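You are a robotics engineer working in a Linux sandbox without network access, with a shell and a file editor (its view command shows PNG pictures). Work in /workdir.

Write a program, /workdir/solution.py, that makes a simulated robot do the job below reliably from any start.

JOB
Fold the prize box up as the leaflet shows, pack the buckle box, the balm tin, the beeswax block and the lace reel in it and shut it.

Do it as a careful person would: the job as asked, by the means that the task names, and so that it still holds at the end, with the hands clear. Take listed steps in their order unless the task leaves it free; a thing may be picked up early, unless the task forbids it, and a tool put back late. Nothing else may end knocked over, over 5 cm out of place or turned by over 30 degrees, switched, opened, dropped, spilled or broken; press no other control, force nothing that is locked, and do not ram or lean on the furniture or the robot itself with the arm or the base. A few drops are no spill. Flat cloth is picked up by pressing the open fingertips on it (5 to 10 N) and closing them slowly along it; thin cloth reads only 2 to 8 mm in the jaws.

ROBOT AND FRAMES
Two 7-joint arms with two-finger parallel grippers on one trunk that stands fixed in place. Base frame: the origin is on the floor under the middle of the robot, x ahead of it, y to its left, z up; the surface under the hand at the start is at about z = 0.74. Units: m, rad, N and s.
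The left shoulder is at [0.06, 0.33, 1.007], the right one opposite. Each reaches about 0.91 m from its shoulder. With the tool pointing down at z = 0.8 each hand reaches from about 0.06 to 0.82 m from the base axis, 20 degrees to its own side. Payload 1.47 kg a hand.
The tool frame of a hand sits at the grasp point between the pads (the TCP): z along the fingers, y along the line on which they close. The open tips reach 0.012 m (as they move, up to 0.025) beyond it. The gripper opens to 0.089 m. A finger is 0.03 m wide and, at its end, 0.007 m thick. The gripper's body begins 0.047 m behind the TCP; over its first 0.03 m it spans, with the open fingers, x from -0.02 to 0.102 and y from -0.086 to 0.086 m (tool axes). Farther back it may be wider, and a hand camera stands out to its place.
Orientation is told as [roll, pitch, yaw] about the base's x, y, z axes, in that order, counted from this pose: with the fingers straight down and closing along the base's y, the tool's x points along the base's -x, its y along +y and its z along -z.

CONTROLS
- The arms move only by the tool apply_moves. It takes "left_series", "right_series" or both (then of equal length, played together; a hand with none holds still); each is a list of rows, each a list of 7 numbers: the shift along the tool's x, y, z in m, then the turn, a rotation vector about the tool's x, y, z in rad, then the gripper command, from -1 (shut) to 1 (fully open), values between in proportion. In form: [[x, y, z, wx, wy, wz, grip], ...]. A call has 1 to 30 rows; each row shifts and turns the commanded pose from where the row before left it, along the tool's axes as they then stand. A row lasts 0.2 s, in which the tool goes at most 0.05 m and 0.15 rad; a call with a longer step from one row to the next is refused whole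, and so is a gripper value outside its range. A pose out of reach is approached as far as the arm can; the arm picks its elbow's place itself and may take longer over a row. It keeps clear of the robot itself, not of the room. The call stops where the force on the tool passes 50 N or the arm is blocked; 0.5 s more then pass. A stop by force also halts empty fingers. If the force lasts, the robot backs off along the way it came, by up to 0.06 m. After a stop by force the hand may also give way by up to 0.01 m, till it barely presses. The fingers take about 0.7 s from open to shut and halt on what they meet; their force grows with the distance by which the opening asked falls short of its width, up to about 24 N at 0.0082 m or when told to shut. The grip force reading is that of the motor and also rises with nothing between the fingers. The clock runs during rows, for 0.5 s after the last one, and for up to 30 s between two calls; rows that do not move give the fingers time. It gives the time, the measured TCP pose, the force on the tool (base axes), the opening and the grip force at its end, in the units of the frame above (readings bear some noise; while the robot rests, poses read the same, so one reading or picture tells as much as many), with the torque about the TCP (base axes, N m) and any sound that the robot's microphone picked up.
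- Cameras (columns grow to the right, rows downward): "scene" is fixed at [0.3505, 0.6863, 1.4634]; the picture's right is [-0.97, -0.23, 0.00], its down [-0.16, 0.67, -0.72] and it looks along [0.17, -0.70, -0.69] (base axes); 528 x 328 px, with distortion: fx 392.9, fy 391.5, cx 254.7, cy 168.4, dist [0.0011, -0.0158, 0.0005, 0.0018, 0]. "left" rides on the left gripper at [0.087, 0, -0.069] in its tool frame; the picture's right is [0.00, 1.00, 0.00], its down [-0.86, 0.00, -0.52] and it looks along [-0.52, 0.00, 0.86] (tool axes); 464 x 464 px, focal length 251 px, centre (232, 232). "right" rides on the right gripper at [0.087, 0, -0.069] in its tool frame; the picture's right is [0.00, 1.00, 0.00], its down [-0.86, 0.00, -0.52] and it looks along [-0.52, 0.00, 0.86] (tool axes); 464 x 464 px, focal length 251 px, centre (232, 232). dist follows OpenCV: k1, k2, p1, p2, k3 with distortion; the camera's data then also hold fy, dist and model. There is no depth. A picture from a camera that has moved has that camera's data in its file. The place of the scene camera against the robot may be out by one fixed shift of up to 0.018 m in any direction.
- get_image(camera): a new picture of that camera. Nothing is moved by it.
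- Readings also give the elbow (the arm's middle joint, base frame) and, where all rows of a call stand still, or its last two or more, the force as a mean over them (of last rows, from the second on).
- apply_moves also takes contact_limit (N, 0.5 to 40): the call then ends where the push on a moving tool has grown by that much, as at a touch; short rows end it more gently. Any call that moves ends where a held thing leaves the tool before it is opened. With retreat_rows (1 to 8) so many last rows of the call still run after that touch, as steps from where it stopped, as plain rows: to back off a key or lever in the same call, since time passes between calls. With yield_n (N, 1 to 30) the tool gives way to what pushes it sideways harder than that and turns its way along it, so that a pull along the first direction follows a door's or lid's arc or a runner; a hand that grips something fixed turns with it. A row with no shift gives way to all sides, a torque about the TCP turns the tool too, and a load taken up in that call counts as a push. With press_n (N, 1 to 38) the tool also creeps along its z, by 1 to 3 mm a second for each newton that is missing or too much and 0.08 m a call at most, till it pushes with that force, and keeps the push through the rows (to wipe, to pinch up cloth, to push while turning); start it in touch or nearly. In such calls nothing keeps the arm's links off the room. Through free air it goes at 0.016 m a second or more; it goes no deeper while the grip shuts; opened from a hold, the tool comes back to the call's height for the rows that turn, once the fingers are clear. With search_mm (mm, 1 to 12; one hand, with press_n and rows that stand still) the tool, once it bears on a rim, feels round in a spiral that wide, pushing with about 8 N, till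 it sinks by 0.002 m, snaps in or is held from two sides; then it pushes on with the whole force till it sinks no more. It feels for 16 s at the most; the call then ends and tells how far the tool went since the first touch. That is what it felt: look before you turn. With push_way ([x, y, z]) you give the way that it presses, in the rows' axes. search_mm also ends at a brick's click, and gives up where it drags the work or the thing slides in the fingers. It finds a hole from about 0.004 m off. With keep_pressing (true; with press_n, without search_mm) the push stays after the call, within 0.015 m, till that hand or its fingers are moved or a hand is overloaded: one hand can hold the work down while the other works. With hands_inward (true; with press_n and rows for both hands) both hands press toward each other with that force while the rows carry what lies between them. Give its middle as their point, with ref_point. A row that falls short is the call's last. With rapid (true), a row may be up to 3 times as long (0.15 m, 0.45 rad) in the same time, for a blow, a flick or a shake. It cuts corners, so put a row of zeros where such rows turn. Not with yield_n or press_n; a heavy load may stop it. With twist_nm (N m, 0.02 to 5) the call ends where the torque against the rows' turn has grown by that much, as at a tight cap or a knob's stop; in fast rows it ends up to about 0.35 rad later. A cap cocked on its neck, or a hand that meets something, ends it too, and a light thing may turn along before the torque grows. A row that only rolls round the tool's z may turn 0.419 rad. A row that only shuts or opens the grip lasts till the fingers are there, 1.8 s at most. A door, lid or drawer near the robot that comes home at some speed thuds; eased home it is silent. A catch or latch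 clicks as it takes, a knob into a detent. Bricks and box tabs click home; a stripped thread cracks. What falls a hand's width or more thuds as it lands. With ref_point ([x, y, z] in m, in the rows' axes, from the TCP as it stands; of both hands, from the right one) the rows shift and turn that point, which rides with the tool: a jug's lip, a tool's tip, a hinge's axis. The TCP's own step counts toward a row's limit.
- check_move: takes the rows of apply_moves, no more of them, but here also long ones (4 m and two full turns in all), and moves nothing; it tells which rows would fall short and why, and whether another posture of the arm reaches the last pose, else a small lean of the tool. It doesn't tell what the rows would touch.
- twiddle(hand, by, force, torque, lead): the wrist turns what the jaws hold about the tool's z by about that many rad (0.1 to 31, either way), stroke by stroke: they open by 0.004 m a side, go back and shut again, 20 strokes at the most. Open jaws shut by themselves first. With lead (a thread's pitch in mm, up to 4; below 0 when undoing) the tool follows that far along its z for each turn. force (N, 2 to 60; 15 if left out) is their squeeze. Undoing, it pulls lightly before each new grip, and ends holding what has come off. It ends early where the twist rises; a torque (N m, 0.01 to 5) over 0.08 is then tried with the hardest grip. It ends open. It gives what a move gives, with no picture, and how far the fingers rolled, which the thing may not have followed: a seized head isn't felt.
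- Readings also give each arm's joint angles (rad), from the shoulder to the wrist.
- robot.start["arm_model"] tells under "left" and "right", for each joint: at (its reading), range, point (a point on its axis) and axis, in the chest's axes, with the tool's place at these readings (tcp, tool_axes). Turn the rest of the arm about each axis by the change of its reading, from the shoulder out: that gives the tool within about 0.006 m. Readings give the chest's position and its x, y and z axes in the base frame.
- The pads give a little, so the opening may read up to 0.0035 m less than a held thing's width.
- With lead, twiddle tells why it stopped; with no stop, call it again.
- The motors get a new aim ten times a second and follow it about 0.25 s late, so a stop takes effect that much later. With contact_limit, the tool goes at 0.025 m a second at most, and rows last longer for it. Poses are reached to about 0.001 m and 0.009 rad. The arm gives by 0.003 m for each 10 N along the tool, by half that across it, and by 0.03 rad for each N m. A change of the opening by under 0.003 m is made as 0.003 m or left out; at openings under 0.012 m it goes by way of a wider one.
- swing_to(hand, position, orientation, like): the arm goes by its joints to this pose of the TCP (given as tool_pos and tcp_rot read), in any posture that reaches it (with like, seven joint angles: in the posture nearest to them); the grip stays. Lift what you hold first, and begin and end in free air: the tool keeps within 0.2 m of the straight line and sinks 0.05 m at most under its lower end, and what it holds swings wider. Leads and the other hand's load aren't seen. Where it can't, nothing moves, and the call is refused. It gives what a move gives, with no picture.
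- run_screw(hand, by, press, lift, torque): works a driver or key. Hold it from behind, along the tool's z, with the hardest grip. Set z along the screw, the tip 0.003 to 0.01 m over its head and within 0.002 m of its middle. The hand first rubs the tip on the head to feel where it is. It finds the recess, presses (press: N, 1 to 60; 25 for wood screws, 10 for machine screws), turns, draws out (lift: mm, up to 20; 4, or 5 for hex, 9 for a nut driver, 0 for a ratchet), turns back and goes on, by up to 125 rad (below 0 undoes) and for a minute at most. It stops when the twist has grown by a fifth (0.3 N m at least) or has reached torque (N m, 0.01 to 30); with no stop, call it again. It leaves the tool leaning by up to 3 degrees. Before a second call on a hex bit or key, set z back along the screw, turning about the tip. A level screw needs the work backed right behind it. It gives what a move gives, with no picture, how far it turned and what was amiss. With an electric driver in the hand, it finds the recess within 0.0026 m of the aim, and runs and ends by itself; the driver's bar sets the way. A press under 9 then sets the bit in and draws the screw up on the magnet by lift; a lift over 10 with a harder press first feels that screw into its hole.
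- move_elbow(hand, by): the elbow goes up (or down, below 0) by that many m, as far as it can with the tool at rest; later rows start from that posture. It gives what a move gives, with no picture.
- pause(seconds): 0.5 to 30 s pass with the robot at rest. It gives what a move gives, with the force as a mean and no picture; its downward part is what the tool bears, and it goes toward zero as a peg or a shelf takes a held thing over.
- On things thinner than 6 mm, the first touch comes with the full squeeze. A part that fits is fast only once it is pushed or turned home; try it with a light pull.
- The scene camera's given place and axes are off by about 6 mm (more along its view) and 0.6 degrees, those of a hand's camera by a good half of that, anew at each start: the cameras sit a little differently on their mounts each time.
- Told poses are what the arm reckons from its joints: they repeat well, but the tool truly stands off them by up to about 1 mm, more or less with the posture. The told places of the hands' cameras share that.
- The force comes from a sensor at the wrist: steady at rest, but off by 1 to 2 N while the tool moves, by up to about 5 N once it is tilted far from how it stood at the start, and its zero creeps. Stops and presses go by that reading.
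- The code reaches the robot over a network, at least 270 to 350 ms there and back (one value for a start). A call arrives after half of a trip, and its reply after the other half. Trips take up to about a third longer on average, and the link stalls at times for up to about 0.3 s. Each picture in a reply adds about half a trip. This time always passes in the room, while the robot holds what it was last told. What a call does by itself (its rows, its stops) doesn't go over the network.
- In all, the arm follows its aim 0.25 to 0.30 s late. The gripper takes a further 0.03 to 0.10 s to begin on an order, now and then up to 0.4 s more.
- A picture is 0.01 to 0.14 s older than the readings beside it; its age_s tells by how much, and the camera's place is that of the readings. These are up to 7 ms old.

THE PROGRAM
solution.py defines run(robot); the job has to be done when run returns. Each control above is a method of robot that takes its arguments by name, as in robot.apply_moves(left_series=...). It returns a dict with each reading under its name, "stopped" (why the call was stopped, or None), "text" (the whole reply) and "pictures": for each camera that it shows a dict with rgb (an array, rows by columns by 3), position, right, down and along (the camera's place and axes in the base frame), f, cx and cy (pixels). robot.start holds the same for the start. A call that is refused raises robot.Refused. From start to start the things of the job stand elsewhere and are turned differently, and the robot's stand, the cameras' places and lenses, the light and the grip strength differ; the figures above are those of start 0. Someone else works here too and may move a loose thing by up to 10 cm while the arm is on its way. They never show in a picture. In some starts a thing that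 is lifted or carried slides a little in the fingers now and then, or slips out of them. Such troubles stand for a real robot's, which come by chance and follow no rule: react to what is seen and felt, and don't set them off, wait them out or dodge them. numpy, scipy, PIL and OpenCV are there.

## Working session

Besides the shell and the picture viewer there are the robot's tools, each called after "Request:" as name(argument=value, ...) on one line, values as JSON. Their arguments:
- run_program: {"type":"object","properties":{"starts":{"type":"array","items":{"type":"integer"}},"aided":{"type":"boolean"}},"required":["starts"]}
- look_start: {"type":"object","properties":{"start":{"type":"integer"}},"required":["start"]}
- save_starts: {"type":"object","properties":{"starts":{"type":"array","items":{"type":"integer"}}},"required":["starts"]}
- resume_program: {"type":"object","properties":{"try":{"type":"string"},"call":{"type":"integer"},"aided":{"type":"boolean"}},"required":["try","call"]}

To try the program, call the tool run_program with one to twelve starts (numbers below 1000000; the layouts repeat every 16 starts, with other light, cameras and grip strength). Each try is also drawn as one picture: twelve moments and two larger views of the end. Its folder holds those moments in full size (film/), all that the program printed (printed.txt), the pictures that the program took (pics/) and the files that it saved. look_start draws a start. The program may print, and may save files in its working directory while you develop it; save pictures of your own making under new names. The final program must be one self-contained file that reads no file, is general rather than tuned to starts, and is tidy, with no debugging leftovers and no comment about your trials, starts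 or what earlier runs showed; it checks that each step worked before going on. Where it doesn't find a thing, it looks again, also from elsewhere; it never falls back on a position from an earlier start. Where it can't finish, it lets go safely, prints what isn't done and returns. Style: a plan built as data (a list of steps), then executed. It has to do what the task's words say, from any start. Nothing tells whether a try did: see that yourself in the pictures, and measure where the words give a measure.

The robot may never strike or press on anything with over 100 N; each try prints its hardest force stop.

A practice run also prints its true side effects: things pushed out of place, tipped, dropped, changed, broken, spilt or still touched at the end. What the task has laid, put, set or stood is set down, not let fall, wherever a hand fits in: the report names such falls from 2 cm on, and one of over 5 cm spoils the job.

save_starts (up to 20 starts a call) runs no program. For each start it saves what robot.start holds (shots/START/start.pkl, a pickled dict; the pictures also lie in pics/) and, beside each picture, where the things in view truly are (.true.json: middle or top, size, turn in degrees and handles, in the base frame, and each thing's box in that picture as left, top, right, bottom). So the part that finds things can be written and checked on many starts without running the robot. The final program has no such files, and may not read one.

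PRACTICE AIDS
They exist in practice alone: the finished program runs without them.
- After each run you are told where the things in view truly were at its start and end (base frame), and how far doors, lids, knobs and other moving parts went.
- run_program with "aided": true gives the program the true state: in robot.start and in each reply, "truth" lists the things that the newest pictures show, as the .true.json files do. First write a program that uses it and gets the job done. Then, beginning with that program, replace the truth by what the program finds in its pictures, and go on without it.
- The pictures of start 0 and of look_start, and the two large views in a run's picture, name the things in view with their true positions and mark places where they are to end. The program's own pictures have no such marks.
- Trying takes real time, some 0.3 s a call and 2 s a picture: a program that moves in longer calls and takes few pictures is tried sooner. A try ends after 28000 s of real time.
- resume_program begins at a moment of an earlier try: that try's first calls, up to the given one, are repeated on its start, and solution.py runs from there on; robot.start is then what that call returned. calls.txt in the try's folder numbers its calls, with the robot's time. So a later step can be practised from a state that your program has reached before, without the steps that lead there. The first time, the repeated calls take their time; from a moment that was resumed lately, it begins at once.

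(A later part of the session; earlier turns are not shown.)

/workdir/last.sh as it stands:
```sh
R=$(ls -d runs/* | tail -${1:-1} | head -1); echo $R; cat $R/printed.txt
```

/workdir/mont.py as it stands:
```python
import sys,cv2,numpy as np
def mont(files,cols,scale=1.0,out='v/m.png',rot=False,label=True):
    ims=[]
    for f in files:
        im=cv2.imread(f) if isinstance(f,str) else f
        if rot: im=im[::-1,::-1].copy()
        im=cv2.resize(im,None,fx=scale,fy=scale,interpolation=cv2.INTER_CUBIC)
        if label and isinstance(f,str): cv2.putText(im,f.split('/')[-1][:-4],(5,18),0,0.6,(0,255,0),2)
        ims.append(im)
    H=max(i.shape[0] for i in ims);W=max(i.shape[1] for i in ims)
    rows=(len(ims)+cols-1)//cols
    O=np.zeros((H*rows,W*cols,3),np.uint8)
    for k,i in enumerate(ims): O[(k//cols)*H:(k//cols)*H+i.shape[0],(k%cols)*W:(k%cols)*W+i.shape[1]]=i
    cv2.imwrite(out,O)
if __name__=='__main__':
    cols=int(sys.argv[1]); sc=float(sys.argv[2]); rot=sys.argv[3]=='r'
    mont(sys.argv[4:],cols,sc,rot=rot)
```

```bash
cd /workdir && sh last.sh | head -14 | tail -9| cut -c1-170; python3 mont.py 4 1.0 n $(ls runs/019_start11/pics/*.png | tail -4)
```

```text
edge(55, 22) t=123.4 lF(-0.3,0.8,17.7) R(-0.6,-86.8,90.7) e0.8/0.5 w56 rF(0.7,-1.6,-0.8) box(2,2,1) 0/0 RS=68 LS=69 RFE=74 LFE=75 FW=57 WT=10 IW=8 
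slide t=126.3 lF(-0.3,0.8,17.8) R(-0.5,-103.8,75.9) e0.8/0.5 w14 rF(-0.4,-1.4,0.4) box(2,2,1) 0/0 RFE=76 LFE=77 FW=61 WT=6 IW=5 
pinch t=127.8 lF(-0.4,0.5,18.0) R(-0.6,-108.1,73.9) e0.9/0.3 rF(-0.7,1.6,0.0) box(2,2,2) 0/0 RFE=75 FW=58 WT=9 IW=9 
crease(44, 50) t=129.3 lF(-0.5,0.2,18.4) R(-0.7,-107.6,69.7) e1.5/0.2 rF(3.3,-1.6,4.6) box(2,2,1) 0/0 RFE=70 LFE=70 FW=49 WT=14 IW=29 
crease(40, 90) t=131.1 lF(0.1,0.7,17.4) R(-0.5,-98.8,64.3) e9.7/9.9 rF(-0.1,-5.4,8.3) box(2,2,1) 0/0 RFE=68 LFE=68 FW=46 IW=60 right hand out of reach, approached as far 
open t=132.4 lF(-0.5,0.6,17.9) R(-0.4,-95.1,62.6) e21.7/5.6 w14 rF(-0.2,-1.6,2.3) box(2,2,1) 0/0 FW=48 WT=11 IW=58 right hand out of reach, approached as far as the arm c
rise t=134.5 lF(-0.7,0.2,18.4) R(-0.8,-82.6,80.2) e23.2/5.6 w33 rF(-1.5,-1.4,0.1) box(2,2,1) 0/0 RFE=74 LFE=75 FW=57 WT=6 IW=40 
shut t=136.2 lF(-0.3,0.9,17.5) R(-0.9,-87.1,74.6) e26.8/4.4 rF(5.9,-11.9,17.8) box(2,2,1) 0/0 RFE=72 LFE=73 FW=54 WT=10 IW=52 
in(64, 97) t=137.5 lF(-0.4,0.7,17.8) R(-0.7,-84.9,72.1) e25.0/5.0 rF(2.1,-6.9,10.2) box(2,2,1) 0/0 IW=57 
```

View /workdir/v/m.png

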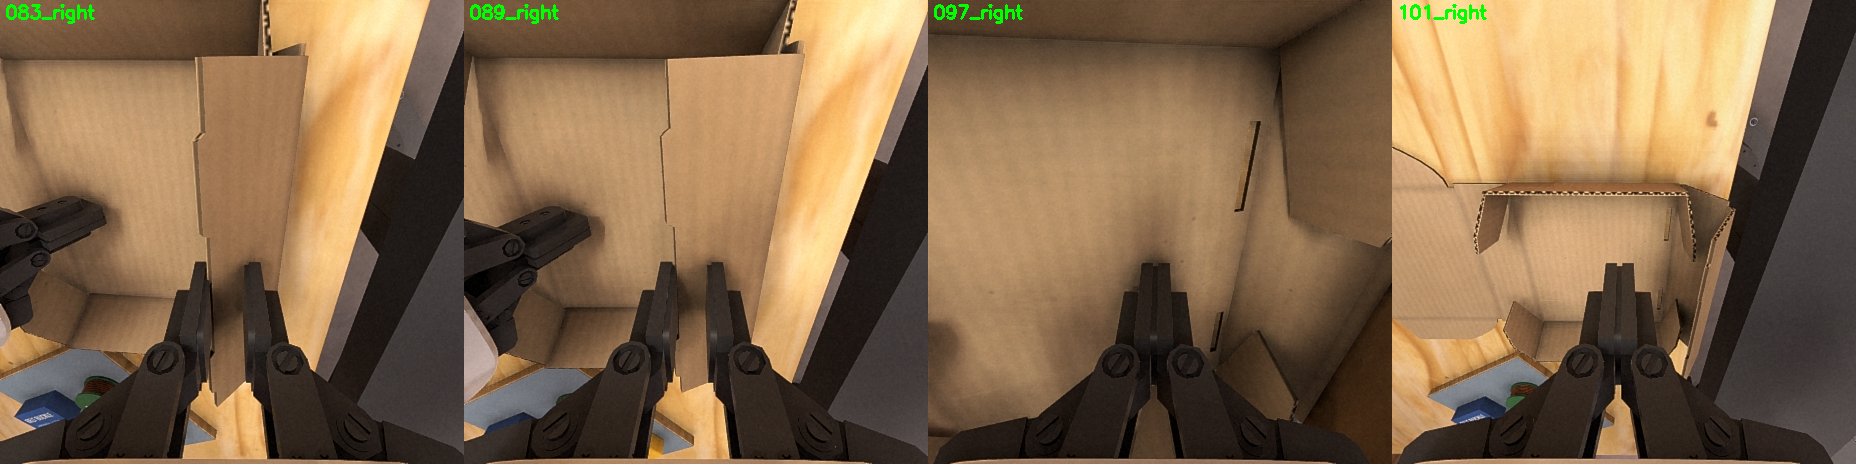

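```bash
cd /workdir; ls; cat src/motion.py src/dev.py src/fold0.py e6.py e7.py last.sh
```

```text
e1.py
e2.py
e3.py
e4.py
e5.py
e6.py
e7.py
handshape.py
last.sh
lib0.py
lib1.py
mont.py
pics
rect.py
runs
shots
solution.py
src
start0
tab.py
top.py
v
import numpy as np
import cv2
from scipy.spatial.transform import Rotation

# Lengths are in mm and angles in degrees, except where the robot is spoken to.
HANDS = ("left", "right")
TABLE = 740.0
TIP = 24.5                      # shut finger tips beyond the TCP
SIDE = 15.0                     # half the width of a finger
DOWN = np.diag([-1.0, 1.0, -1.0])
UP = np.array([0.0, 0.0, 1.0])


def vec(*a):
    return np.array(a, float)


def sin(a):
    return np.sin(np.radians(a))


def cos(a):
    return np.cos(np.radians(a))


def way(heading):
    return vec(cos(heading), sin(heading), 0)


def turn(rotvec):
    return Rotation.from_rotvec(np.radians(rotvec)).as_matrix()


def wrap(a, middle=0.0):
    return (a - middle + 180.0) % 360.0 - 180.0 + middle


class Pose:
    """A hand: where its shut tips are, the heading of its camera side, its lean and its grip."""

    def __init__(self, tip, heading, lean=(0, 0, 0), grip=-1.0):
        self.tip, self.heading, self.lean, self.grip = vec(*tip), heading, vec(*lean), grip

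    @property
    def axes(self):
        return turn(np.cross(UP, self.lean)) @ turn(UP * (self.heading - 180)) @ DOWN

    @property
    def tcp(self):
        return self.tip - TIP * self.axes[:, 2]

    def but(self, **changes):
        return Pose(**{**vars(self), **changes})

    def moved(self, by):
        return self.but(tip=self.tip + by)

    def at_height(self, z):
        return self.but(tip=vec(self.tip[0], self.tip[1], TABLE + z))

    def toward(self, other, s):
        return Pose(self.tip + s * (other.tip - self.tip), self.heading + s * (other.heading - self.heading),
                    self.lean + s * (other.lean - self.lean), other.grip)


class Frame:
    """The box's own frame: x to its right side, y to its lid, z up from the table."""

    def __init__(self, x, y, yaw):
        self.origin, self.yaw, self.axes = vec(x, y, TABLE), yaw, turn(UP * yaw)

    def point(self, p):
        return self.origin + np.asarray(p, float) @ self.axes.T

    def local(self, p):
        return (np.asarray(p, float) - self.origin) @ self.axes

    def pose(self, p, heading, lean=(0, 0, 0), grip=-1.0, by=(0, 0, 0)):
        """The pose that puts the hand's point `by` (tool axes, from the tips) at p."""
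        pose = Pose(self.point(p), heading + self.yaw, self.axes @ vec(*lean), grip)
        return pose.moved(-pose.axes @ vec(*by))


class Trouble(Exception):
    pass


class Arms:
    """Plays waypoints as rows and keeps track of the commanded poses."""

    def __init__(self, robot):
        self.robot, self.reply, self.pose = robot, robot.start, {}
        for hand in HANDS:
            width = self.reply[hand + "_width"]
            self.pose[hand] = self.measured(hand).but(grip=-1.0 if width < 0.004 else min(1.0, width / 0.04435 - 1))

    def measured(self, hand):
        axes = Rotation.from_euler("xyz", self.reply[hand + "_tcp_rot"]).as_matrix() @ DOWN
        back = -axes[:, 2]
        tilt = np.degrees(np.arccos(np.clip(back[2], -1, 1)))
        lean = vec(back[0], back[1], 0) * tilt / max(np.hypot(back[0], back[1]), 1e-9)
        side = turn(-np.cross(UP, lean)) @ axes[:, 0]
        roll = np.degrees(self.reply[hand + "_joint angles"][6])
        near = self.pose[hand].heading if hand in self.pose else (330 + roll if hand == "left" else 40 - roll)
        return Pose(1000 * vec(*self.reply[hand + "_tool_pos"]) + TIP * axes[:, 2],
                    wrap(np.degrees(np.arctan2(side[1], side[0])), near), lean,
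                    self.pose[hand].grip if hand in self.pose else -1.0)

    def force(self, hand):
        return vec(*self.reply[hand + "_ft_force"])

    def width(self, hand):
        return 1000 * self.reply[hand + "_width"]

    def sample(self, paths):
        """Poses row by row for {hand: [(pose, mm per row), ...]}; a hand that is done waits."""
        series = {}
        for hand, path in paths.items():
            now, poses = self.pose[hand], []
            for goal, step in path:
                swing = abs(goal.heading - now.heading) + np.linalg.norm(goal.lean - now.lean)
                shift = max(np.linalg.norm(goal.tcp - now.tcp), np.linalg.norm(goal.tip - now.tip))
                n = max(1, int(np.ceil(max(shift / step, swing / 8.4) - 1e-6)))
                poses += [now.toward(goal, (i + 1) / n) for i in range(n)]
                now = goal
            series[hand] = poses
        n = max(map(len, series.values()))
        return {hand: poses + poses[-1:] * (n - len(poses)) for hand, poses in series.items()}

    def rows(self, hand, poses):
        rows = []
        for a, b in zip([self.pose[hand]] + poses, poses):
            shift = a.axes.T @ (b.tcp - a.tcp) / 1000
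            rows.append([float(v) for v in (*shift, *Rotation.from_matrix(a.axes.T @ b.axes).as_rotvec(), b.grip)])
        return rows

    def move(self, paths, **options):
        series = self.sample(paths)
        for i in range(0, len(next(iter(series.values()))), 30):
            part = {hand: poses[i:i + 30] for hand, poses in series.items()}
            self.reply = self.robot.apply_moves(**{h + "_series": self.rows(h, p) for h, p in part.items()}, **options)
            self.pose.update({hand: poses[-1] for hand, poses in part.items()})
            self.note(part)
            if self.reply["stopped"]:
                self.pose.update({hand: self.measured(hand) for hand in HANDS})
                return False
        return True

    def note(self, part):
        pass


def at(step, *poses):
    return [(pose, step) for pose in poses]

import pickle
np.set_printoptions(suppress=True,linewidth=200)
SH={'prize box right side':'RS','prize box left side':'LS','prize box right front ear':'RFE','prize box left front ear':'LFE','prize box right back ear':'RBE','prize box left back ear':'LBE','prize box front wall':'FW','prize box wall top':'WT','prize box inner wall':'IW','prize box back wall':'BW','prize box lid':'LID','prize box lid flap':'FL','prize box right lid wing':'RW','prize box left lid wing':'LW'}
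DBG={'frame':None,'tag':'','log':[]}
def truth(reply): return {t['name']:t for t in reply.get('truth',[])}
def state(reply):
    T=truth(reply); F=DBG['frame']; o=''
    if 'prize box' in T and F is not None:
        t=T['prize box']; c=F.local(1000*vec(*t['centre'])); o+=f"box({c[0]:.0f},{c[1]:.0f},{c[2]:.0f}) {wrap(t['yaw']-F.yaw):.0f}/{t.get('tilt')}"
    for k,v in SH.items():
        if k in T and abs(T[k]['now']-DBG.setdefault('ang',{}).get(k,0))>=1.5: o+=f" {v}={T[k]['now']:.0f}"; DBG['ang'][k]=T[k]['now']
    return o
def _note(self,part):
    F=DBG['frame'] or Frame(0,0,0); o=f"{DBG['tag']} t={self.reply['clock']}"
    for h in HANDS:
        f=self.force(h)@F.axes; m=self.measured(h); c=self.pose[h]
        if h in part:
            t=F.local(m.tip); er=np.degrees(Rotation.from_matrix(m.axes.T@c.axes).magnitude())
            o+=f" {h[0].upper()}({t[0]:.1f},{t[1]:.1f},{t[2]:.1f}) e{np.linalg.norm(m.tip-c.tip):.1f}/{er:.1f}"
            if c.grip>-1: o+=f" w{self.width(h):.0f}"
        if np.linalg.norm(f)>0.9: o+=f" {h[0]}F({f[0]:.1f},{f[1]:.1f},{f[2]:.1f})"
    notes=' | '.join(l for l in self.reply['text'].split('\n') if not l.startswith(('left_','right_','clock','chest','left joints','right joints')))
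    notes=notes.replace("the force on the tool changed by as much as was asked; the commanded pose now lies on the row's line, as far along as the tool got",'touch')
    print(o,state(self.reply),notes[:260])
    DBG['log'].append({k:v for k,v in self.reply.items() if k!='pictures'})
Arms.note=_note
def tag(t): DBG['tag']=t
def true_frame(reply):
    t=truth(reply)['prize box']; F=Frame(1000*t['centre'][0],1000*t['centre'][1],wrap(t['yaw'],-130)); DBG['frame']=F; return F
def pic(arms,*cams):
    for c in cams:
        arms.reply=arms.robot.get_image(camera=c); print('  pic',c,state(arms.reply))
def savelog(): pickle.dump(DBG['log'],open('log.pkl','wb'))

SG={'right':1,'left':-1}; OTHER={'right':'left','left':'right'}
ACROSS={'right':90,'left':450}      # jaws close along the box's x
ALONG={'right':0,'left':540}        # jaws close along the box's y
def grip_for(w): return w/44.35-1
def tip_at(g): return np.interp(g,[-1,-.5,0,.5,1],[24.5,25,23.3,19.3,12.1])-TIP
def pad_pose(F,p,heading,out,w,lean=0,finger=1):
    """pad tip of the finger on side `out` (finger=1) or the opposite one (-1) at p"""
    s=finger*np.sign(way(heading-90)@way(out)); g=grip_for(w)
    return F.pose(p,heading,way(out)*lean,g,by=(0,s*w/2,tip_at(g)))
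def on_flap(hinge,out,a,r,off=0):
    u=way(out); return vec(*hinge,1.5)+r*(cos(a)*u+sin(a)*UP)+(1.5+off)*(sin(a)*u-cos(a)*UP)
def lowest(pose):
    return SIDE*abs(pose.axes[2,0])+6.5*abs(pose.axes[2,1])
def travel(arms,hand,goal,z=85):
    now=arms.pose[hand]; z=max(z,goal.tip[2]-TABLE)
    first=now.at_height(max(z,now.tip[2]-TABLE))
    return at(40,first)+at(48,goal.at_height(z))
def hold_path(arms,F,hand,spot,lean,sink=11,heading=None):
    p=F.pose((*spot,2),ALONG[hand] if heading is None else heading,(*lean,0)); p=p.moved(UP*lowest(p))
    return travel(arms,hand,p)+at(30,p.moved(UP*6))+at(5,p.moved(-UP*sink))
def catch_edge(arms,F,hand,heading,hinge,out,L,push,w,lean,z):
    u=way(out); P=lambda r,z:pad_pose(F,vec(*hinge,z)+u*r,heading,out,w,lean)
    z+=max(0,arms.force(hand)[2]-4)/3.3
    o=OTHER[hand]; ease=arms.pose[o].moved(arms.force(o)*vec(1,1,0)/2.6)
    r=L-2
    for i in range(5):
        tag('edge'); arms.move({hand:at(3,P(r,z)) if i else at(3,P(L+7,z),P(r,z)),o:at(2,ease)})
        f=arms.force(hand)@F.axes@u
        if f>push-1.5: break
        r-=min(4,(push-f)/2)
    m=arms.measured(hand); edge=r+(m.tip-arms.pose[hand].tip)@F.axes@u+(arms.width(hand)-w)/2
    print('   edge at',round(edge-L,1),'preload',round(edge-r,1),'z',round(z,1))
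    return vec(*hinge)+u[:2]*(edge-L),edge-r
def lift(arms,F,hand,heading,hinge,out,L,push,hold=None,w=50,lean=4.5,extra=0,top=72,z=-1):
    u=way(out); P=lambda p,w=w,ln=lean:pad_pose(F,p,heading,out,w,ln)
    start=P(vec(*hinge,z)+u*(L+7))
    paths={hand:travel(arms,hand,start)+at(30,start.moved(UP*7))+at(3,start)}
    if hold: paths[OTHER[hand]]=hold_path(arms,F,OTHER[hand],*hold)
    tag('approach'); arms.move(paths)
    hinge,pre=catch_edge(arms,F,hand,heading,hinge,out,L,push,w,lean,z)
    G=lambda a:P(on_flap(hinge,out,a,L-np.interp(a,[0,15,45,72],[pre,pre+extra,pre+extra,4+extra]))+UP*(z+1),w,np.interp(a,[30,72],[lean,18]))
    for aa in ((5,10,15,20),(30,40,50),(60,top)):
        tag(f'fold{aa[-1]}'); arms.move({hand:at(5,*[G(a) for a in aa])})
    return hinge
def fold(arms,F,hand,heading,hinge,out,L,push,top,r2,hold=None,w=50,wait=3):
    hinge=lift(arms,F,hand,heading,hinge,out,L,push,hold)
    H=lambda a,r=r2,w=w:pad_pose(F,on_flap(hinge,out,a,r),heading,out,w,np.interp(a,[72,110],[18,24]))
    tag('slide'); arms.move({hand:at(5,H(76))})
    tag('over'); arms.move({hand:at(6,*[H(a,r2,np.interp(a,[80,120],[w,26])) for a in np.linspace(85,top,7)])})
    arms.reply=arms.robot.pause(seconds=wait); arms.note({})
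    tag('away'); arms.move({hand:at(10,H((top+100)/2,(r2+L)/2,26),H(100,L+3,26),H(95,L+15,26))})
def roll_over(arms,F,hand):
    hd=ALONG[hand]; out=270; L=102.5
    P=lambda p,w,ln,f=1:pad_pose(F,p,hd,out,w,ln,f)
    start=P(vec(0,-76.5-L-7,-3),56,9)
    tag('approach'); arms.move({hand:travel(arms,hand,start)+at(30,start.moved(UP*7))+at(3,start),OTHER[hand]:hold_path(arms,F,OTHER[hand],(0,42),(0,28),12,ACROSS[OTHER[hand]])})
    hinge,pre=catch_edge(arms,F,hand,hd,(0,-76.5),out,L,7,56,9,-3)
    y0=hinge[1]+1
    d=lambda a:vec(0,-cos(a),sin(a)); n=lambda a:vec(0,-sin(a),-cos(a))
    W=lambda f:vec(0,y0,1.5)+49*d(f)
    def chain(f,t,r,iw=None):
        iw=min(12,t/2) if iw is None else iw
        return W(f)+6.7*d(f+t-iw)+(r-6.7)*d(f+t)+1.5*n(f+t)
    for ft in (((3,6),(8,14),(14,20),(25,22),(40,22),(55,22)),):
        tag(f'edge{ft[-1]}'); arms.move({hand:at(6,*[P(chain(f,t,53.5)-UP*3-d(f)*3,56,np.interp(f,[10,55],[9,13])) for f,t in ft])})
    tag('slide'); arms.move({hand:at(5,P(chain(57,20,33),56,13))+at(4,P(chain(57,20,33),30,13),P(chain(57,20,33),14,13))})
    def pinch(f,t): return F.pose(chain(f,t,33)-1.5*n(f+t),hd,way(out)*(90-f-t))
    tag('pinch'); arms.move({hand:at(2,pinch(57,20))})
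    for ft in (((50,35),(44,50)),((40,70),(40,90))):
        tag(f'crease{ft[-1]}'); arms.move({hand:at(10,*[pinch(*k) for k in ft])})
    tag('open'); arms.move({hand:at(4,P(chain(42,88,35),14,-40),P(chain(44,86,36),32,-35))})
    tag('rise'); arms.move({hand:at(10,P(chain(54,82,38),32,10))})
    tag('shut'); arms.move({hand:at(4,P(chain(60,88,37),16,14),P(chain(63,94,36),0,14))})
    def press(f,t,iw,r,ln,more=0):
        pose=F.pose((0,0,0),hd,way(out)*ln); m=F.axes@n(f+t)
        corners=[vec(0,y,z) for y,z in((6.5,0),(-6.5,0),(13,-7),(-13,-7))]
        h=np.array([-(pose.axes@c)@m for c in corners]); wt=np.exp((h-h.max())/0.7); by=wt@corners/wt.sum()
        return F.pose(chain(f,t,r,iw)-more*n(f+t),hd,way(out)*ln,by=by)
    for k in ((64,97,12,42,5),(76,92,12,42,0),(88,84,12,42,0),(89,95,14,42,0),(89,105,20,42,0),(89,118,30,42,-4),(89,135,45,42,-8),(90,155,65,42,-12),(90,168,78,42,-15),(90,175,85,42,-15),(90,180,90,42,-15),(90,180,90,42,-15,3)):
        tag(f'in{k[:2]}'); arms.move({hand:at(3,press(*k))})
        if k[1] in(84,135): pic(arms,'right')
    pic(arms,'right')
    tag('let'); arms.move({hand:at(5,arms.pose[hand].moved(F.axes@vec(0,14,6)))})
    tag('out'); arms.move({hand:at(20,arms.pose[hand].at_height(90).but(lean=vec(0,0,0)))})
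def ear(arms,F,hand,end,top=130,z=14):
    sg=SG[hand]; o=vec(sg*93,end*73.2,0)
    def G(a,off=0):
        d=vec(-sg*sin(a),end*cos(a),0); n=vec(sg*cos(a),end*sin(a),0)
        corner=vec(SIDE*np.clip(n[0]*3,-1,1),13*np.clip(n[1]*3,-1,1),0); sup=SIDE*abs(n[0])+13*abs(n[1])
        p=o+36*d+corner; p=p+n*(sup+1.5+off-(p-o)@n)
        return F.pose(p+UP*z,ALONG[hand])
    tag('ear0'); arms.move({hand:travel(arms,hand,G(0,20),70)+at(25,G(0,20))})
    for aa in ((0,15,30,45,60,75,90,105,120,top),):
        tag(f'ear{aa[-1]}'); arms.move({hand:at(12,*[G(a) for a in aa])})
    tag('back'); arms.move({hand:at(20,*[G(a) for a in (110,90,70,55)])+at(30,G(55).at_height(70))})
def run(robot):
    arms=Arms(robot); F=true_frame(robot.start)
    tag('turn'); arms.move({'right':at(45,F.pose((170,0,200),90)),'left':at(45,F.pose((-170,0,200),540))})
    fold(arms,F,'right',90,(91.5,0),0,49,11,140,36,((-20,0),(-22,0)))
    tag('apart'); arms.move({h:travel(arms,h,F.pose((SG[h]*130,0,90),hd)) for h,hd in(('right',0),('left',450))})
    fold(arms,F,'left',450,(-91.5,0),180,49,11,140,36,((20,0),(22,0)))
    ear(arms,F,'left',-1,140); ear(arms,F,'left',1,140)
    tag('apart'); arms.move({h:travel(arms,h,F.pose((SG[h]*130,0,90),ALONG[h])) for h in HANDS})
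    tag('hold'); arms.move({'left':hold_path(arms,F,'left',(-40,0),(-18,0),6)})
    ear(arms,F,'right',1,140); ear(arms,F,'right',-1,140)
    tag('apart'); arms.move({'right':travel(arms,'right',F.pose((30,-150,100),0)),'left':travel(arms,'left',F.pose((-30,50,100),450))})
    pic(arms,'left','right')
    roll_over(arms,F,'right')
    tag('apart'); arms.move({'right':travel(arms,'right',F.pose((90,-50,130),0)),'left':travel(arms,'left',F.pose((-60,60,130),450))})
    pic(arms,'left','right'); savelog()
def run(robot):
    arms=Arms(robot); F=true_frame(robot.start)
    roll_over(arms,F,'right')
    tag('apart'); arms.move({'right':travel(arms,'right',F.pose((90,-50,130),0)),'left':travel(arms,'left',F.pose((-60,60,130),450))})
    pic(arms,'right'); savelog()
R=$(ls -d runs/* | tail -${1:-1} | head -1); echo $R; cat $R/printed.txt
```

```bash
cd /workdir; ls runs; cat tab.py; python3 tab.py; cat shots/11/pics/000_scene.true.json | head -150
```

```text
002_start0
003_start11
004_start11
005_start11
006_start11
007_start11
008_start11
009_start11
010_start11
011_start8
012_start11
013_start11
014_start11
015_start11
016_start11
017_start11
018_start11
019_start11
import json,glob,pickle,numpy as np
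for s in range(16):
    T={}
    for f in glob.glob(f'shots/{s}/pics/*.true.json'):
        for t in json.load(open(f))['things']: T[t['name']]=t
    d=pickle.load(open(f'shots/{s}/start.pkl','rb'))
    b=T['prize box']; bd=T.get('small prize board',{}); print(s,'box',b['centre'],b['size'],b['yaw'],'board',bd.get('centre'),bd.get('yaw'), 'L',d['left_tool_pos'],'R',d['right_tool_pos'], 'cam',d['pictures']['scene']['position'])
    print('    ',[(k[:6],T[k]['centre'],T[k]['size'],T[k]['yaw']) for k in ['buckle box','balm tin','beeswax block','lace reel'] if k in T])
    if s in(1,2,9): print(sorted(T))
    if s==2:
        for k in sorted(T): print(T[k])
0 box [0.533, -0.099, 0.741] [0.183, 0.153, 0.003] -129.0 board [0.512, 0.248, 0.746] 69.0 L [0.367, 0.2817, 1.084] R [0.3768, -0.1067, 1.0643] cam [0.3505 0.6863 1.4634]
     [('buckle', [0.447, 0.219, 0.762], [0.066, 0.046, 0.02], 69.0), ('balm t', [0.55, 0.18, 0.762], [0.052, 0.052, 0.02], 69.0), ('beeswa', [0.586, 0.273, 0.761], [0.06, 0.036, 0.019], 69.0), ('lace r', [0.483, 0.313, 0.762], [0.048, 0.048, 0.02], 69.0)]
1 box [0.475, -0.101, 0.741] [0.183, 0.153, 0.003] -73.0 board None None L [0.3864, 0.2555, 1.073] R [0.4527, -0.0972, 0.979] cam [ 0.4363 -0.5856  1.4442]
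     [('buckle', [0.593, 0.257, 0.762], [0.066, 0.046, 0.02], -73.0), ('balm t', [0.488, 0.224, 0.762], [0.052, 0.052, 0.02], -73.0), ('beeswa', [0.518, 0.129, 0.761], [0.06, 0.036, 0.019], -73.0), ('lace r', [0.623, 0.162, 0.762], [0.048, 0.048, 0.02], -73.0)]
['balm tin', 'beeswax block', 'buckle box', 'lace reel', 'prize box', 'prize box back wall', 'prize box front wall', 'prize box inner wall', 'prize box inside', 'prize box left back ear', 'prize box left front ear', 'prize box left side', 'prize box right back ear', 'prize box right front ear', 'prize box right side', 'prize box wall top']
2 box [0.481, -0.193, 0.741] [0.183, 0.153, 0.003] -109.0 board [0.5, 0.147, 0.746] 73.0 L [0.411, 0.212, 1.0826] R [0.4073, -0.2197, 1.0771] cam [ 0.4173 -0.8124  1.4472]
     [('buckle', [0.438, 0.113, 0.762], [0.066, 0.046, 0.02], 73.0), ('balm t', [0.543, 0.082, 0.762], [0.052, 0.052, 0.02], 73.0), ('beeswa', [0.572, 0.177, 0.761], [0.06, 0.036, 0.019], 73.0), ('lace r', [0.467, 0.209, 0.762], [0.048, 0.048, 0.02], 73.0)]
['balm tin', 'beeswax block', 'buckle box', 'lace reel', 'prize box', 'prize box back wall', 'prize box front wall', 'prize box inner wall', 'prize box inside', 'prize box left front ear', 'prize box left side', 'prize box right back ear', 'prize box right front ear', 'prize box right side', 'prize box wall top', 'small prize board']
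{'name': 'balm tin', 'centre': [0.543, 0.082, 0.762], 'size': [0.052, 0.052, 0.02], 'yaw': 73.0, 'tilt': 0, 'foot_top_z': [0.752, 0.772], 'box': [141, 208, 173, 238]}
{'name': 'beeswax block', 'centre': [0.572, 0.177, 0.761], 'size': [0.06, 0.036, 0.019], 'yaw': 73.0, 'tilt': 0, 'foot_top_z': [0.752, 0.771], 'box': [194, 223, 230, 251]}
{'name': 'buckle box', 'centre': [0.438, 0.113, 0.762], 'size': [0.066, 0.046, 0.02], 'yaw': 73.0, 'tilt': 0, 'foot_top_z': [0.752, 0.772], 'box': [143, 142, 192, 186]}
{'name': 'lace reel', 'centre': [0.467, 0.209, 0.762], 'size': [0.048, 0.048, 0.02], 'yaw': 73.0, 'tilt': 0, 'foot_top_z': [0.752, 0.772], 'box': [214, 166, 244, 199]}
{'name': 'prize box', 'centre': [0.481, -0.193, 0.741], 'size': [0.183, 0.153, 0.003], 'yaw': -109.0, 'tilt': 0, 'foot_top_z': [0.74, 0.743], 'box': [0, 146, 54, 237]}
{'name': 'prize box back wall', 'centre': [0.577, -0.226, 0.741], 'moves': 'turns', 'axis': [-0.33, -0.95, 0.0], 'pivot': [0.554, -0.218, 0.741], 'now': -0.0, 'shut_open': [90.0, 0.0], 'box': [0, 223, 54, 256]}
{'name': 'prize box front wall', 'centre': [0.386, -0.16, 0.741], 'moves': 'turns', 'axis': [0.33, 0.95, 0.0], 'pivot': [0.409, -0.168, 0.741], 'now': -0.0, 'shut_open': [90.0, 0.0], 'box': [0, 115, 53, 162]}
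{'name': 'prize box inner wall', 'centre': [0.333, -0.142, 0.741], 'handles': [[0.318, -0.137, 0.741]], 'moves': 'turns', 'axis': [0.33, 0.95, 0.0], 'pivot': [0.356, -0.15, 0.741], 'now': 0.0, 'shut_open': [90.0, 0.0], 'box': [0, 76, 49, 126]}
{'name': 'prize box inside', 'top': [0.483, -0.194, 0.743], 'size': [0.156, 0.116], 'yaw': -109.0}
{'name': 'prize box left front ear', 'centre': [0.422, -0.05, 0.741], 'handles': [[0.398, -0.052, 0.741]], 'moves': 'turns', 'axis': [0.33, 0.95, 0.0], 'pivot': [0.45, -0.059, 0.741], 'now': -0.0, 'shut_open': [90.0, 0.0], 'box': [52, 127, 83, 172]}
{'name': 'prize box left side', 'centre': [0.519, -0.084, 0.741], 'moves': 'turns', 'axis': [0.95, -0.33, 0.0], 'pivot': [0.511, -0.107, 0.741], 'now': 0.0, 'shut_open': [90.0, 0.0], 'box': [51, 163, 83, 243]}
{'name': 'prize box right back ear', 'centre': [0.539, -0.336, 0.741], 'handles': [[0.56, -0.339, 0.741]], 'moves': 'turns', 'axis': [-0.33, -0.95, 0.0], 'pivot': [0.512, -0.328, 0.741], 'now': 0.0, 'shut_open': [90.0, 0.0]}
{'name': 'prize box right front ear', 'centre': [0.347, -0.27, 0.741], 'handles': [[0.327, -0.258, 0.741]], 'moves': 'turns', 'axis': [0.33, 0.95, 0.0], 'pivot': [0.374, -0.28, 0.741], 'now': -0.0, 'shut_open': [90.0, 0.0]}
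{'name': 'prize box right side', 'centre': [0.443, -0.303, 0.741], 'moves': 'turns', 'axis': [-0.95, 0.33, 0.0], 'pivot': [0.452, -0.28, 0.741], 'now': 0.0, 'shut_open': [90.0, 0.0]}
{'name': 'prize box wall top', 'centre': [0.359, -0.151, 0.741], 'moves': 'turns', 'axis': [0.33, 0.95, 0.0], 'pivot': [0.363, -0.152, 0.741], 'now': -0.0, 'shut_open': [90.0, 0.0], 'box': [0, 111, 49, 130]}
{'name': 'small prize board', 'centre': [0.5, 0.147, 0.746], 'size': [0.2, 0.24, 0.012], 'yaw': 73.0, 'tilt': 0, 'foot_top_z': [0.74, 0.752], 'box': [128, 105, 273, 264]}
3 box [0.57, -0.238, 0.741] [0.183, 0.153, 0.003] -166.0 board None None L [0.4403, 0.6786, 1.0073] R [0.478, -0.1969, 0.9917] cam [ 0.4842 -0.8227  1.5341]
     [('buckle', [0.661, 0.116, 0.762], [0.066, 0.046, 0.02], -180.0), ('balm t', [0.661, 0.226, 0.762], [0.052, 0.052, 0.02], -180.0), ('beeswa', [0.561, 0.226, 0.761], [0.06, 0.036, 0.019], -180.0), ('lace r', [0.561, 0.116, 0.762], [0.048, 0.048, 0.02], -180.0)]
4 box [0.524, -0.051, 0.741] [0.183, 0.153, 0.003] -161.0 board [0.622, 0.333, 0.746] -39.0 L [0.4648, 0.4412, 0.9924] R [0.3902, -0.0318, 1.0532] cam [ 0.4552 -0.5512  1.5753]
     [('buckle', [0.614, 0.404, 0.762], [0.066, 0.046, 0.02], -39.0), ('balm t', [0.546, 0.318, 0.762], [0.052, 0.052, 0.02], -39.0), ('beeswa', [0.624, 0.255, 0.761], [0.06, 0.036, 0.019], -39.0), ('lace r', [0.693, 0.341, 0.762], [0.048, 0.048, 0.02], -39.0)]
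5 box [0.469, -0.156, 0.741] [0.183, 0.153, 0.003] -111.0 board None None L [0.3986, 0.235, 1.0725] R [0.4417, -0.1388, 1.0297] cam [ 0.2527 -1.0161  1.6297]
     [('buckle', [0.633, 0.221, 0.762], [0.066, 0.046, 0.02], -136.0), ('balm t', [0.556, 0.3, 0.762], [0.052, 0.052, 0.02], -136.0), ('beeswa', [0.484, 0.23, 0.761], [0.06, 0.036, 0.019], -136.0), ('lace r', [0.561, 0.152, 0.762], [0.048, 0.048, 0.02], -136.0)]
6 box [0.367, -0.328, 0.741] [0.183, 0.153, 0.003] -153.0 board [0.503, 0.042, 0.746] -118.0 L [0.4553, 0.0829, 0.9746] R [0.3915, -0.2468, 1.0763] cam [ 0.2194 -0.8902  1.4854]
     [('buckle', [0.571, 0.062, 0.762], [0.066, 0.046, 0.02], -118.0), ('balm t', [0.474, 0.115, 0.762], [0.052, 0.052, 0.02], -118.0), ('beeswa', [0.427, 0.027, 0.761], [0.06, 0.036, 0.019], -118.0), ('lace r', [0.524, -0.026, 0.762], [0.048, 0.048, 0.02], -118.0)]
7 box [0.453, -0.13, 0.741] [0.183, 0.153, 0.003] -95.0 board [0.651, 0.191, 0.746] -164.0 L [0.467, 0.266, 0.9915] R [0.4775, -0.1076, 1.0342] cam [ 0.0964 -0.8572  1.7294]
     [('buckle', [0.713, 0.156, 0.762], [0.066, 0.046, 0.02], -164.0), ('balm t', [0.683, 0.262, 0.762], [0.052, 0.052, 0.02], -164.0), ('beeswa', [0.587, 0.235, 0.761], [0.06, 0.036, 0.019], -164.0), ('lace r', [0.616, 0.129, 0.762], [0.048, 0.048, 0.02], -164.0)]
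8 box [0.566, -0.111, 0.741] [0.183, 0.153, 0.003] -171.0 board [0.647, 0.286, 0.746] -172.0 L [0.4698, 0.3649, 1.0005] R [0.4521, -0.0996, 0.9742] cam [ 0.5115 -0.7782  1.3549]
     [('buckle', [0.703, 0.243, 0.762], [0.066, 0.046, 0.02], -172.0), ('balm t', [0.688, 0.352, 0.762], [0.052, 0.052, 0.02], -172.0), ('beeswa', [0.589, 0.338, 0.761], [0.06, 0.036, 0.019], -172.0), ('lace r', [0.604, 0.229, 0.762], [0.048, 0.048, 0.02], -172.0)]
9 box [0.541, -0.157, 0.741] [0.183, 0.153, 0.003] 159.0 board None None L [0.3249, 0.6312, 0.9844] R [0.4358, -0.156, 1.0337] cam [0.3498 0.9274 1.4859]
     [('buckle', [0.742, 0.161, 0.762], [0.066, 0.046, 0.02], 126.0), ('balm t', [0.831, 0.226, 0.762], [0.052, 0.052, 0.02], 126.0), ('beeswa', [0.772, 0.307, 0.761], [0.06, 0.036, 0.019], 126.0), ('lace r', [0.683, 0.242, 0.762], [0.048, 0.048, 0.02], 126.0)]
['balm tin', 'beeswax block', 'buckle box', 'lace reel', 'prize box', 'prize box back wall', 'prize box front wall', 'prize box inner wall', 'prize box inside', 'prize box left side', 'prize box lid', 'prize box right back ear', 'prize box right front ear', 'prize box right lid wing', 'prize box right side', 'prize box wall top']
10 box [0.48, -0.256, 0.741] [0.183, 0.153, 0.003] -134.0 board [0.449, 0.091, 0.746] -96.0 L [0.4955, 0.1769, 0.9867] R [0.3786, -0.2661, 1.0836] cam [ 0.3273 -0.9278  1.4194]
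     [('buckle', [0.504, 0.136, 0.762], [0.066, 0.046, 0.02], -96.0), ('balm t', [0.394, 0.147, 0.762], [0.052, 0.052, 0.02], -96.0), ('beeswa', [0.384, 0.047, 0.761], [0.06, 0.036, 0.019], -96.0), ('lace r', [0.494, 0.036, 0.762], [0.048, 0.048, 0.02], -96.0)]
11 box [0.411, -0.125, 0.741] [0.183, 0.153, 0.003] -90.0 board [0.481, 0.18, 0.746] -147.0 L [0.3968, 0.2389, 1.0528] R [0.4825, -0.1078, 1.0] cam [ 0.1254 -0.7269  1.3615]
     [('buckle', [0.55, 0.165, 0.762], [0.066, 0.046, 0.02], -147.0), ('balm t', [0.491, 0.258, 0.762], [0.052, 0.052, 0.02], -147.0), ('beeswa', [0.406, 0.204, 0.761], [0.06, 0.036, 0.019], -147.0), ('lace r', [0.466, 0.111, 0.762], [0.048, 0.048, 0.02], -147.0)]
12 box [0.41, -0.2, 0.741] [0.183, 0.153, 0.003] -68.0 board [0.617, 0.139, 0.746] 95.0 L [0.4365, 0.1532, 1.0142] R [0.4259, -0.1808, 1.0291] cam [ 0.3109 -0.6391  1.5399]
     [('buckle', [0.571, 0.085, 0.762], [0.066, 0.046, 0.02], 95.0), ('balm t', [0.681, 0.094, 0.762], [0.052, 0.052, 0.02], 95.0), ('beeswa', [0.673, 0.194, 0.761], [0.06, 0.036, 0.019], 95.0), ('lace r', [0.563, 0.185, 0.762], [0.048, 0.048, 0.02], 95.0)]
13 box [0.493, -0.141, 0.741] [0.183, 0.153, 0.003] -109.0 board None None L [0.4733, 0.2636, 1.0251] R [0.5698, -0.1945, 0.9831] cam [0.1684 0.0861 2.0953]
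     [('buckle', [0.765, 0.209, 0.762], [0.066, 0.046, 0.02], -105.0), ('balm t', [0.659, 0.237, 0.762], [0.052, 0.052, 0.02], -105.0), ('beeswa', [0.633, 0.141, 0.761], [0.06, 0.036, 0.019], -105.0), ('lace r', [0.739, 0.112, 0.762], [0.048, 0.048, 0.02], -105.0)]
14 box [0.599, -0.128, 0.741] [0.183, 0.153, 0.003] 136.0 board None None L [0.3926, 0.2456, 1.0773] R [0.4429, -0.1337, 1.0603] cam [ 0.3474 -0.7484  1.3827]
     [('buckle', [0.624, 0.174, 0.762], [0.066, 0.046, 0.02], 47.0), ('balm t', [0.705, 0.1, 0.762], [0.052, 0.052, 0.02], 47.0), ('beeswa', [0.773, 0.173, 0.761], [0.06, 0.036, 0.019], 47.0), ('lace r', [0.692, 0.248, 0.762], [0.048, 0.048, 0.02], 47.0)]
15 box [0.459, -0.035, 0.741] [0.183, 0.153, 0.003] -147.0 board None None L [0.4367, 0.469, 0.9992] R [0.4602, -0.0462, 0.9741] cam [-0.0656  0.6017  1.3818]
     [('buckle', [0.631, 0.281, 0.762], [0.066, 0.046, 0.02], -144.0), ('balm t', [0.566, 0.37, 0.762], [0.052, 0.052, 0.02], -144.0), ('beeswa', [0.485, 0.311, 0.761], [0.06, 0.036, 0.019], -144.0), ('lace r', [0.55, 0.222, 0.762], [0.048, 0.048, 0.02], -144.0)]
{"time_s": 0.0, "things": [{"name": "prize box", "centre": [0.411, -0.125, 0.741], "size": [0.183, 0.153, 0.003], "yaw": -90.0, "tilt": 0, "foot_top_z": [0.74, 0.743], "box": [165, 209, 275, 291]}, {"name": "buckle box", "centre": [0.55, 0.165, 0.762], "size": [0.066, 0.046, 0.02], "yaw": -147.0, "tilt": 0, "foot_top_z": [0.752, 0.772], "box": [198, 145, 226, 167]}, {"name": "prize box inside", "top": [0.412, -0.125, 0.743], "size": [0.156, 0.116], "yaw": -90.0}, {"name": "balm tin", "centre": [0.491, 0.258, 0.762], "size": [0.052, 0.052, 0.02], "yaw": -147.0, "tilt": 0, "foot_top_z": [0.752, 0.772], "box": [167, 139, 187, 154]}, {"name": "beeswax block", "centre": [0.406, 0.204, 0.761],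 "size": [0.06, 0.036, 0.019], "yaw": -147.0, "tilt": 0, "foot_top_z": [0.752, 0.771], "box": [142, 155, 168, 174]}, {"name": "lace reel", "centre": [0.466, 0.111, 0.762], "size": [0.048, 0.048, 0.02], "yaw": -147.0, "tilt": 0, "foot_top_z": [0.752, 0.772], "box": [182, 166, 202, 183]}, {"name": "prize box back wall", "centre": [0.512, -0.124, 0.741], "moves": "turns", "axis": [0.0, -1.0, 0.0], "pivot": [0.487, -0.124, 0.741], "now": -0.0, "shut_open": [90.0, 0.0], "box": [229, 202, 295, 258]}, {"name": "prize box left back ear", "centre": [0.511, -0.008, 0.741], "handles": [[0.532, -0.018, 0.741]], "moves": "turns", "axis": [0.0, -1.0, 0.0], "pivot": [0.484, -0.008, 0.741], "now": 0.0, "shut_open": [90.0, 0.0], "box": [218, 193, 248, 209]}, {"name": "prize box left side", "centre": [0.41, -0.009, 0.741], "moves": "turns", "axis": [1.0, 0.0, 0.0], "pivot": [0.41, -0.033, 0.741], "now": 0.0, "shut_open": [90.0, 0.0], "box": [158, 198, 227, 233]}, {"name": "prize box lid", "centre": [0.608, -0.124, 0.741], "moves": "turns", "axis": [0.0, -1.0, 0.0], "pivot": [0.536, -0.124, 0.741], "now": 0.0, "shut_open": [90.0, 0.0], "box": [249, 183, 346, 248]}, {"name": "prize box right back ear", "centre": [0.512, -0.24, 0.741], "handles": [[0.533, -0.236, 0.741]], "moves": "turns", "axis": [0.0, -1.0, 0.0], "pivot": [0.484, -0.241, 0.741], "now": 0.0, "shut_open": [90.0, 0.0], "box": [275, 249, 308, 274]}, {"name": "prize box right side", "centre": [0.411, -0.241, 0.741], "moves": "turns", "axis": [-1.0, 0.0, 0.0], "pivot": [0.411, -0.216, 0.741], "now": 0.0, "shut_open": [90.0, 0.0], "box": [206, 259, 288, 309]}, {"name": "prize box left lid wing", "centre": [0.611, -0.018, 0.741], "handles": [[0.622, -0.004, 0.741]], "moves": "turns", "axis": [1.0, 0.0, 0.0], "pivot": [0.608, -0.037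, 0.741], "now": 0.0, "shut_open": [90.0, 0.0], "box": [249, 178, 296, 202]}, {"name": "prize box front wall", "centre": [0.309, -0.125, 0.741], "moves": "turns", "axis": [0.0, 1.0, 0.0], "pivot": [0.334, -0.125, 0.741], "now": -0.0, "shut_open": [90.0, 0.0], "box": [142, 233, 204, 303]}, {"name": "prize box right lid wing", "centre": [0.611, -0.23, 0.741], "handles": [[0.623, -0.244, 0.741]], "moves": "turns", "axis": [-1.0, 0.0, 0.0], "pivot": [0.608, -0.211, 0.741], "now": 0.0, "shut_open": [90.0, 0.0], "box": [296, 224, 352, 251]}, {"name": "small prize board", "centre": [0.481, 0.18, 0.746], "size": [0.2, 0.24, 0.012], "yaw": -147.0, "tilt": 0, "foot_top_z": [0.74, 0.752], "box": [124, 137, 245, 200]}]}
```

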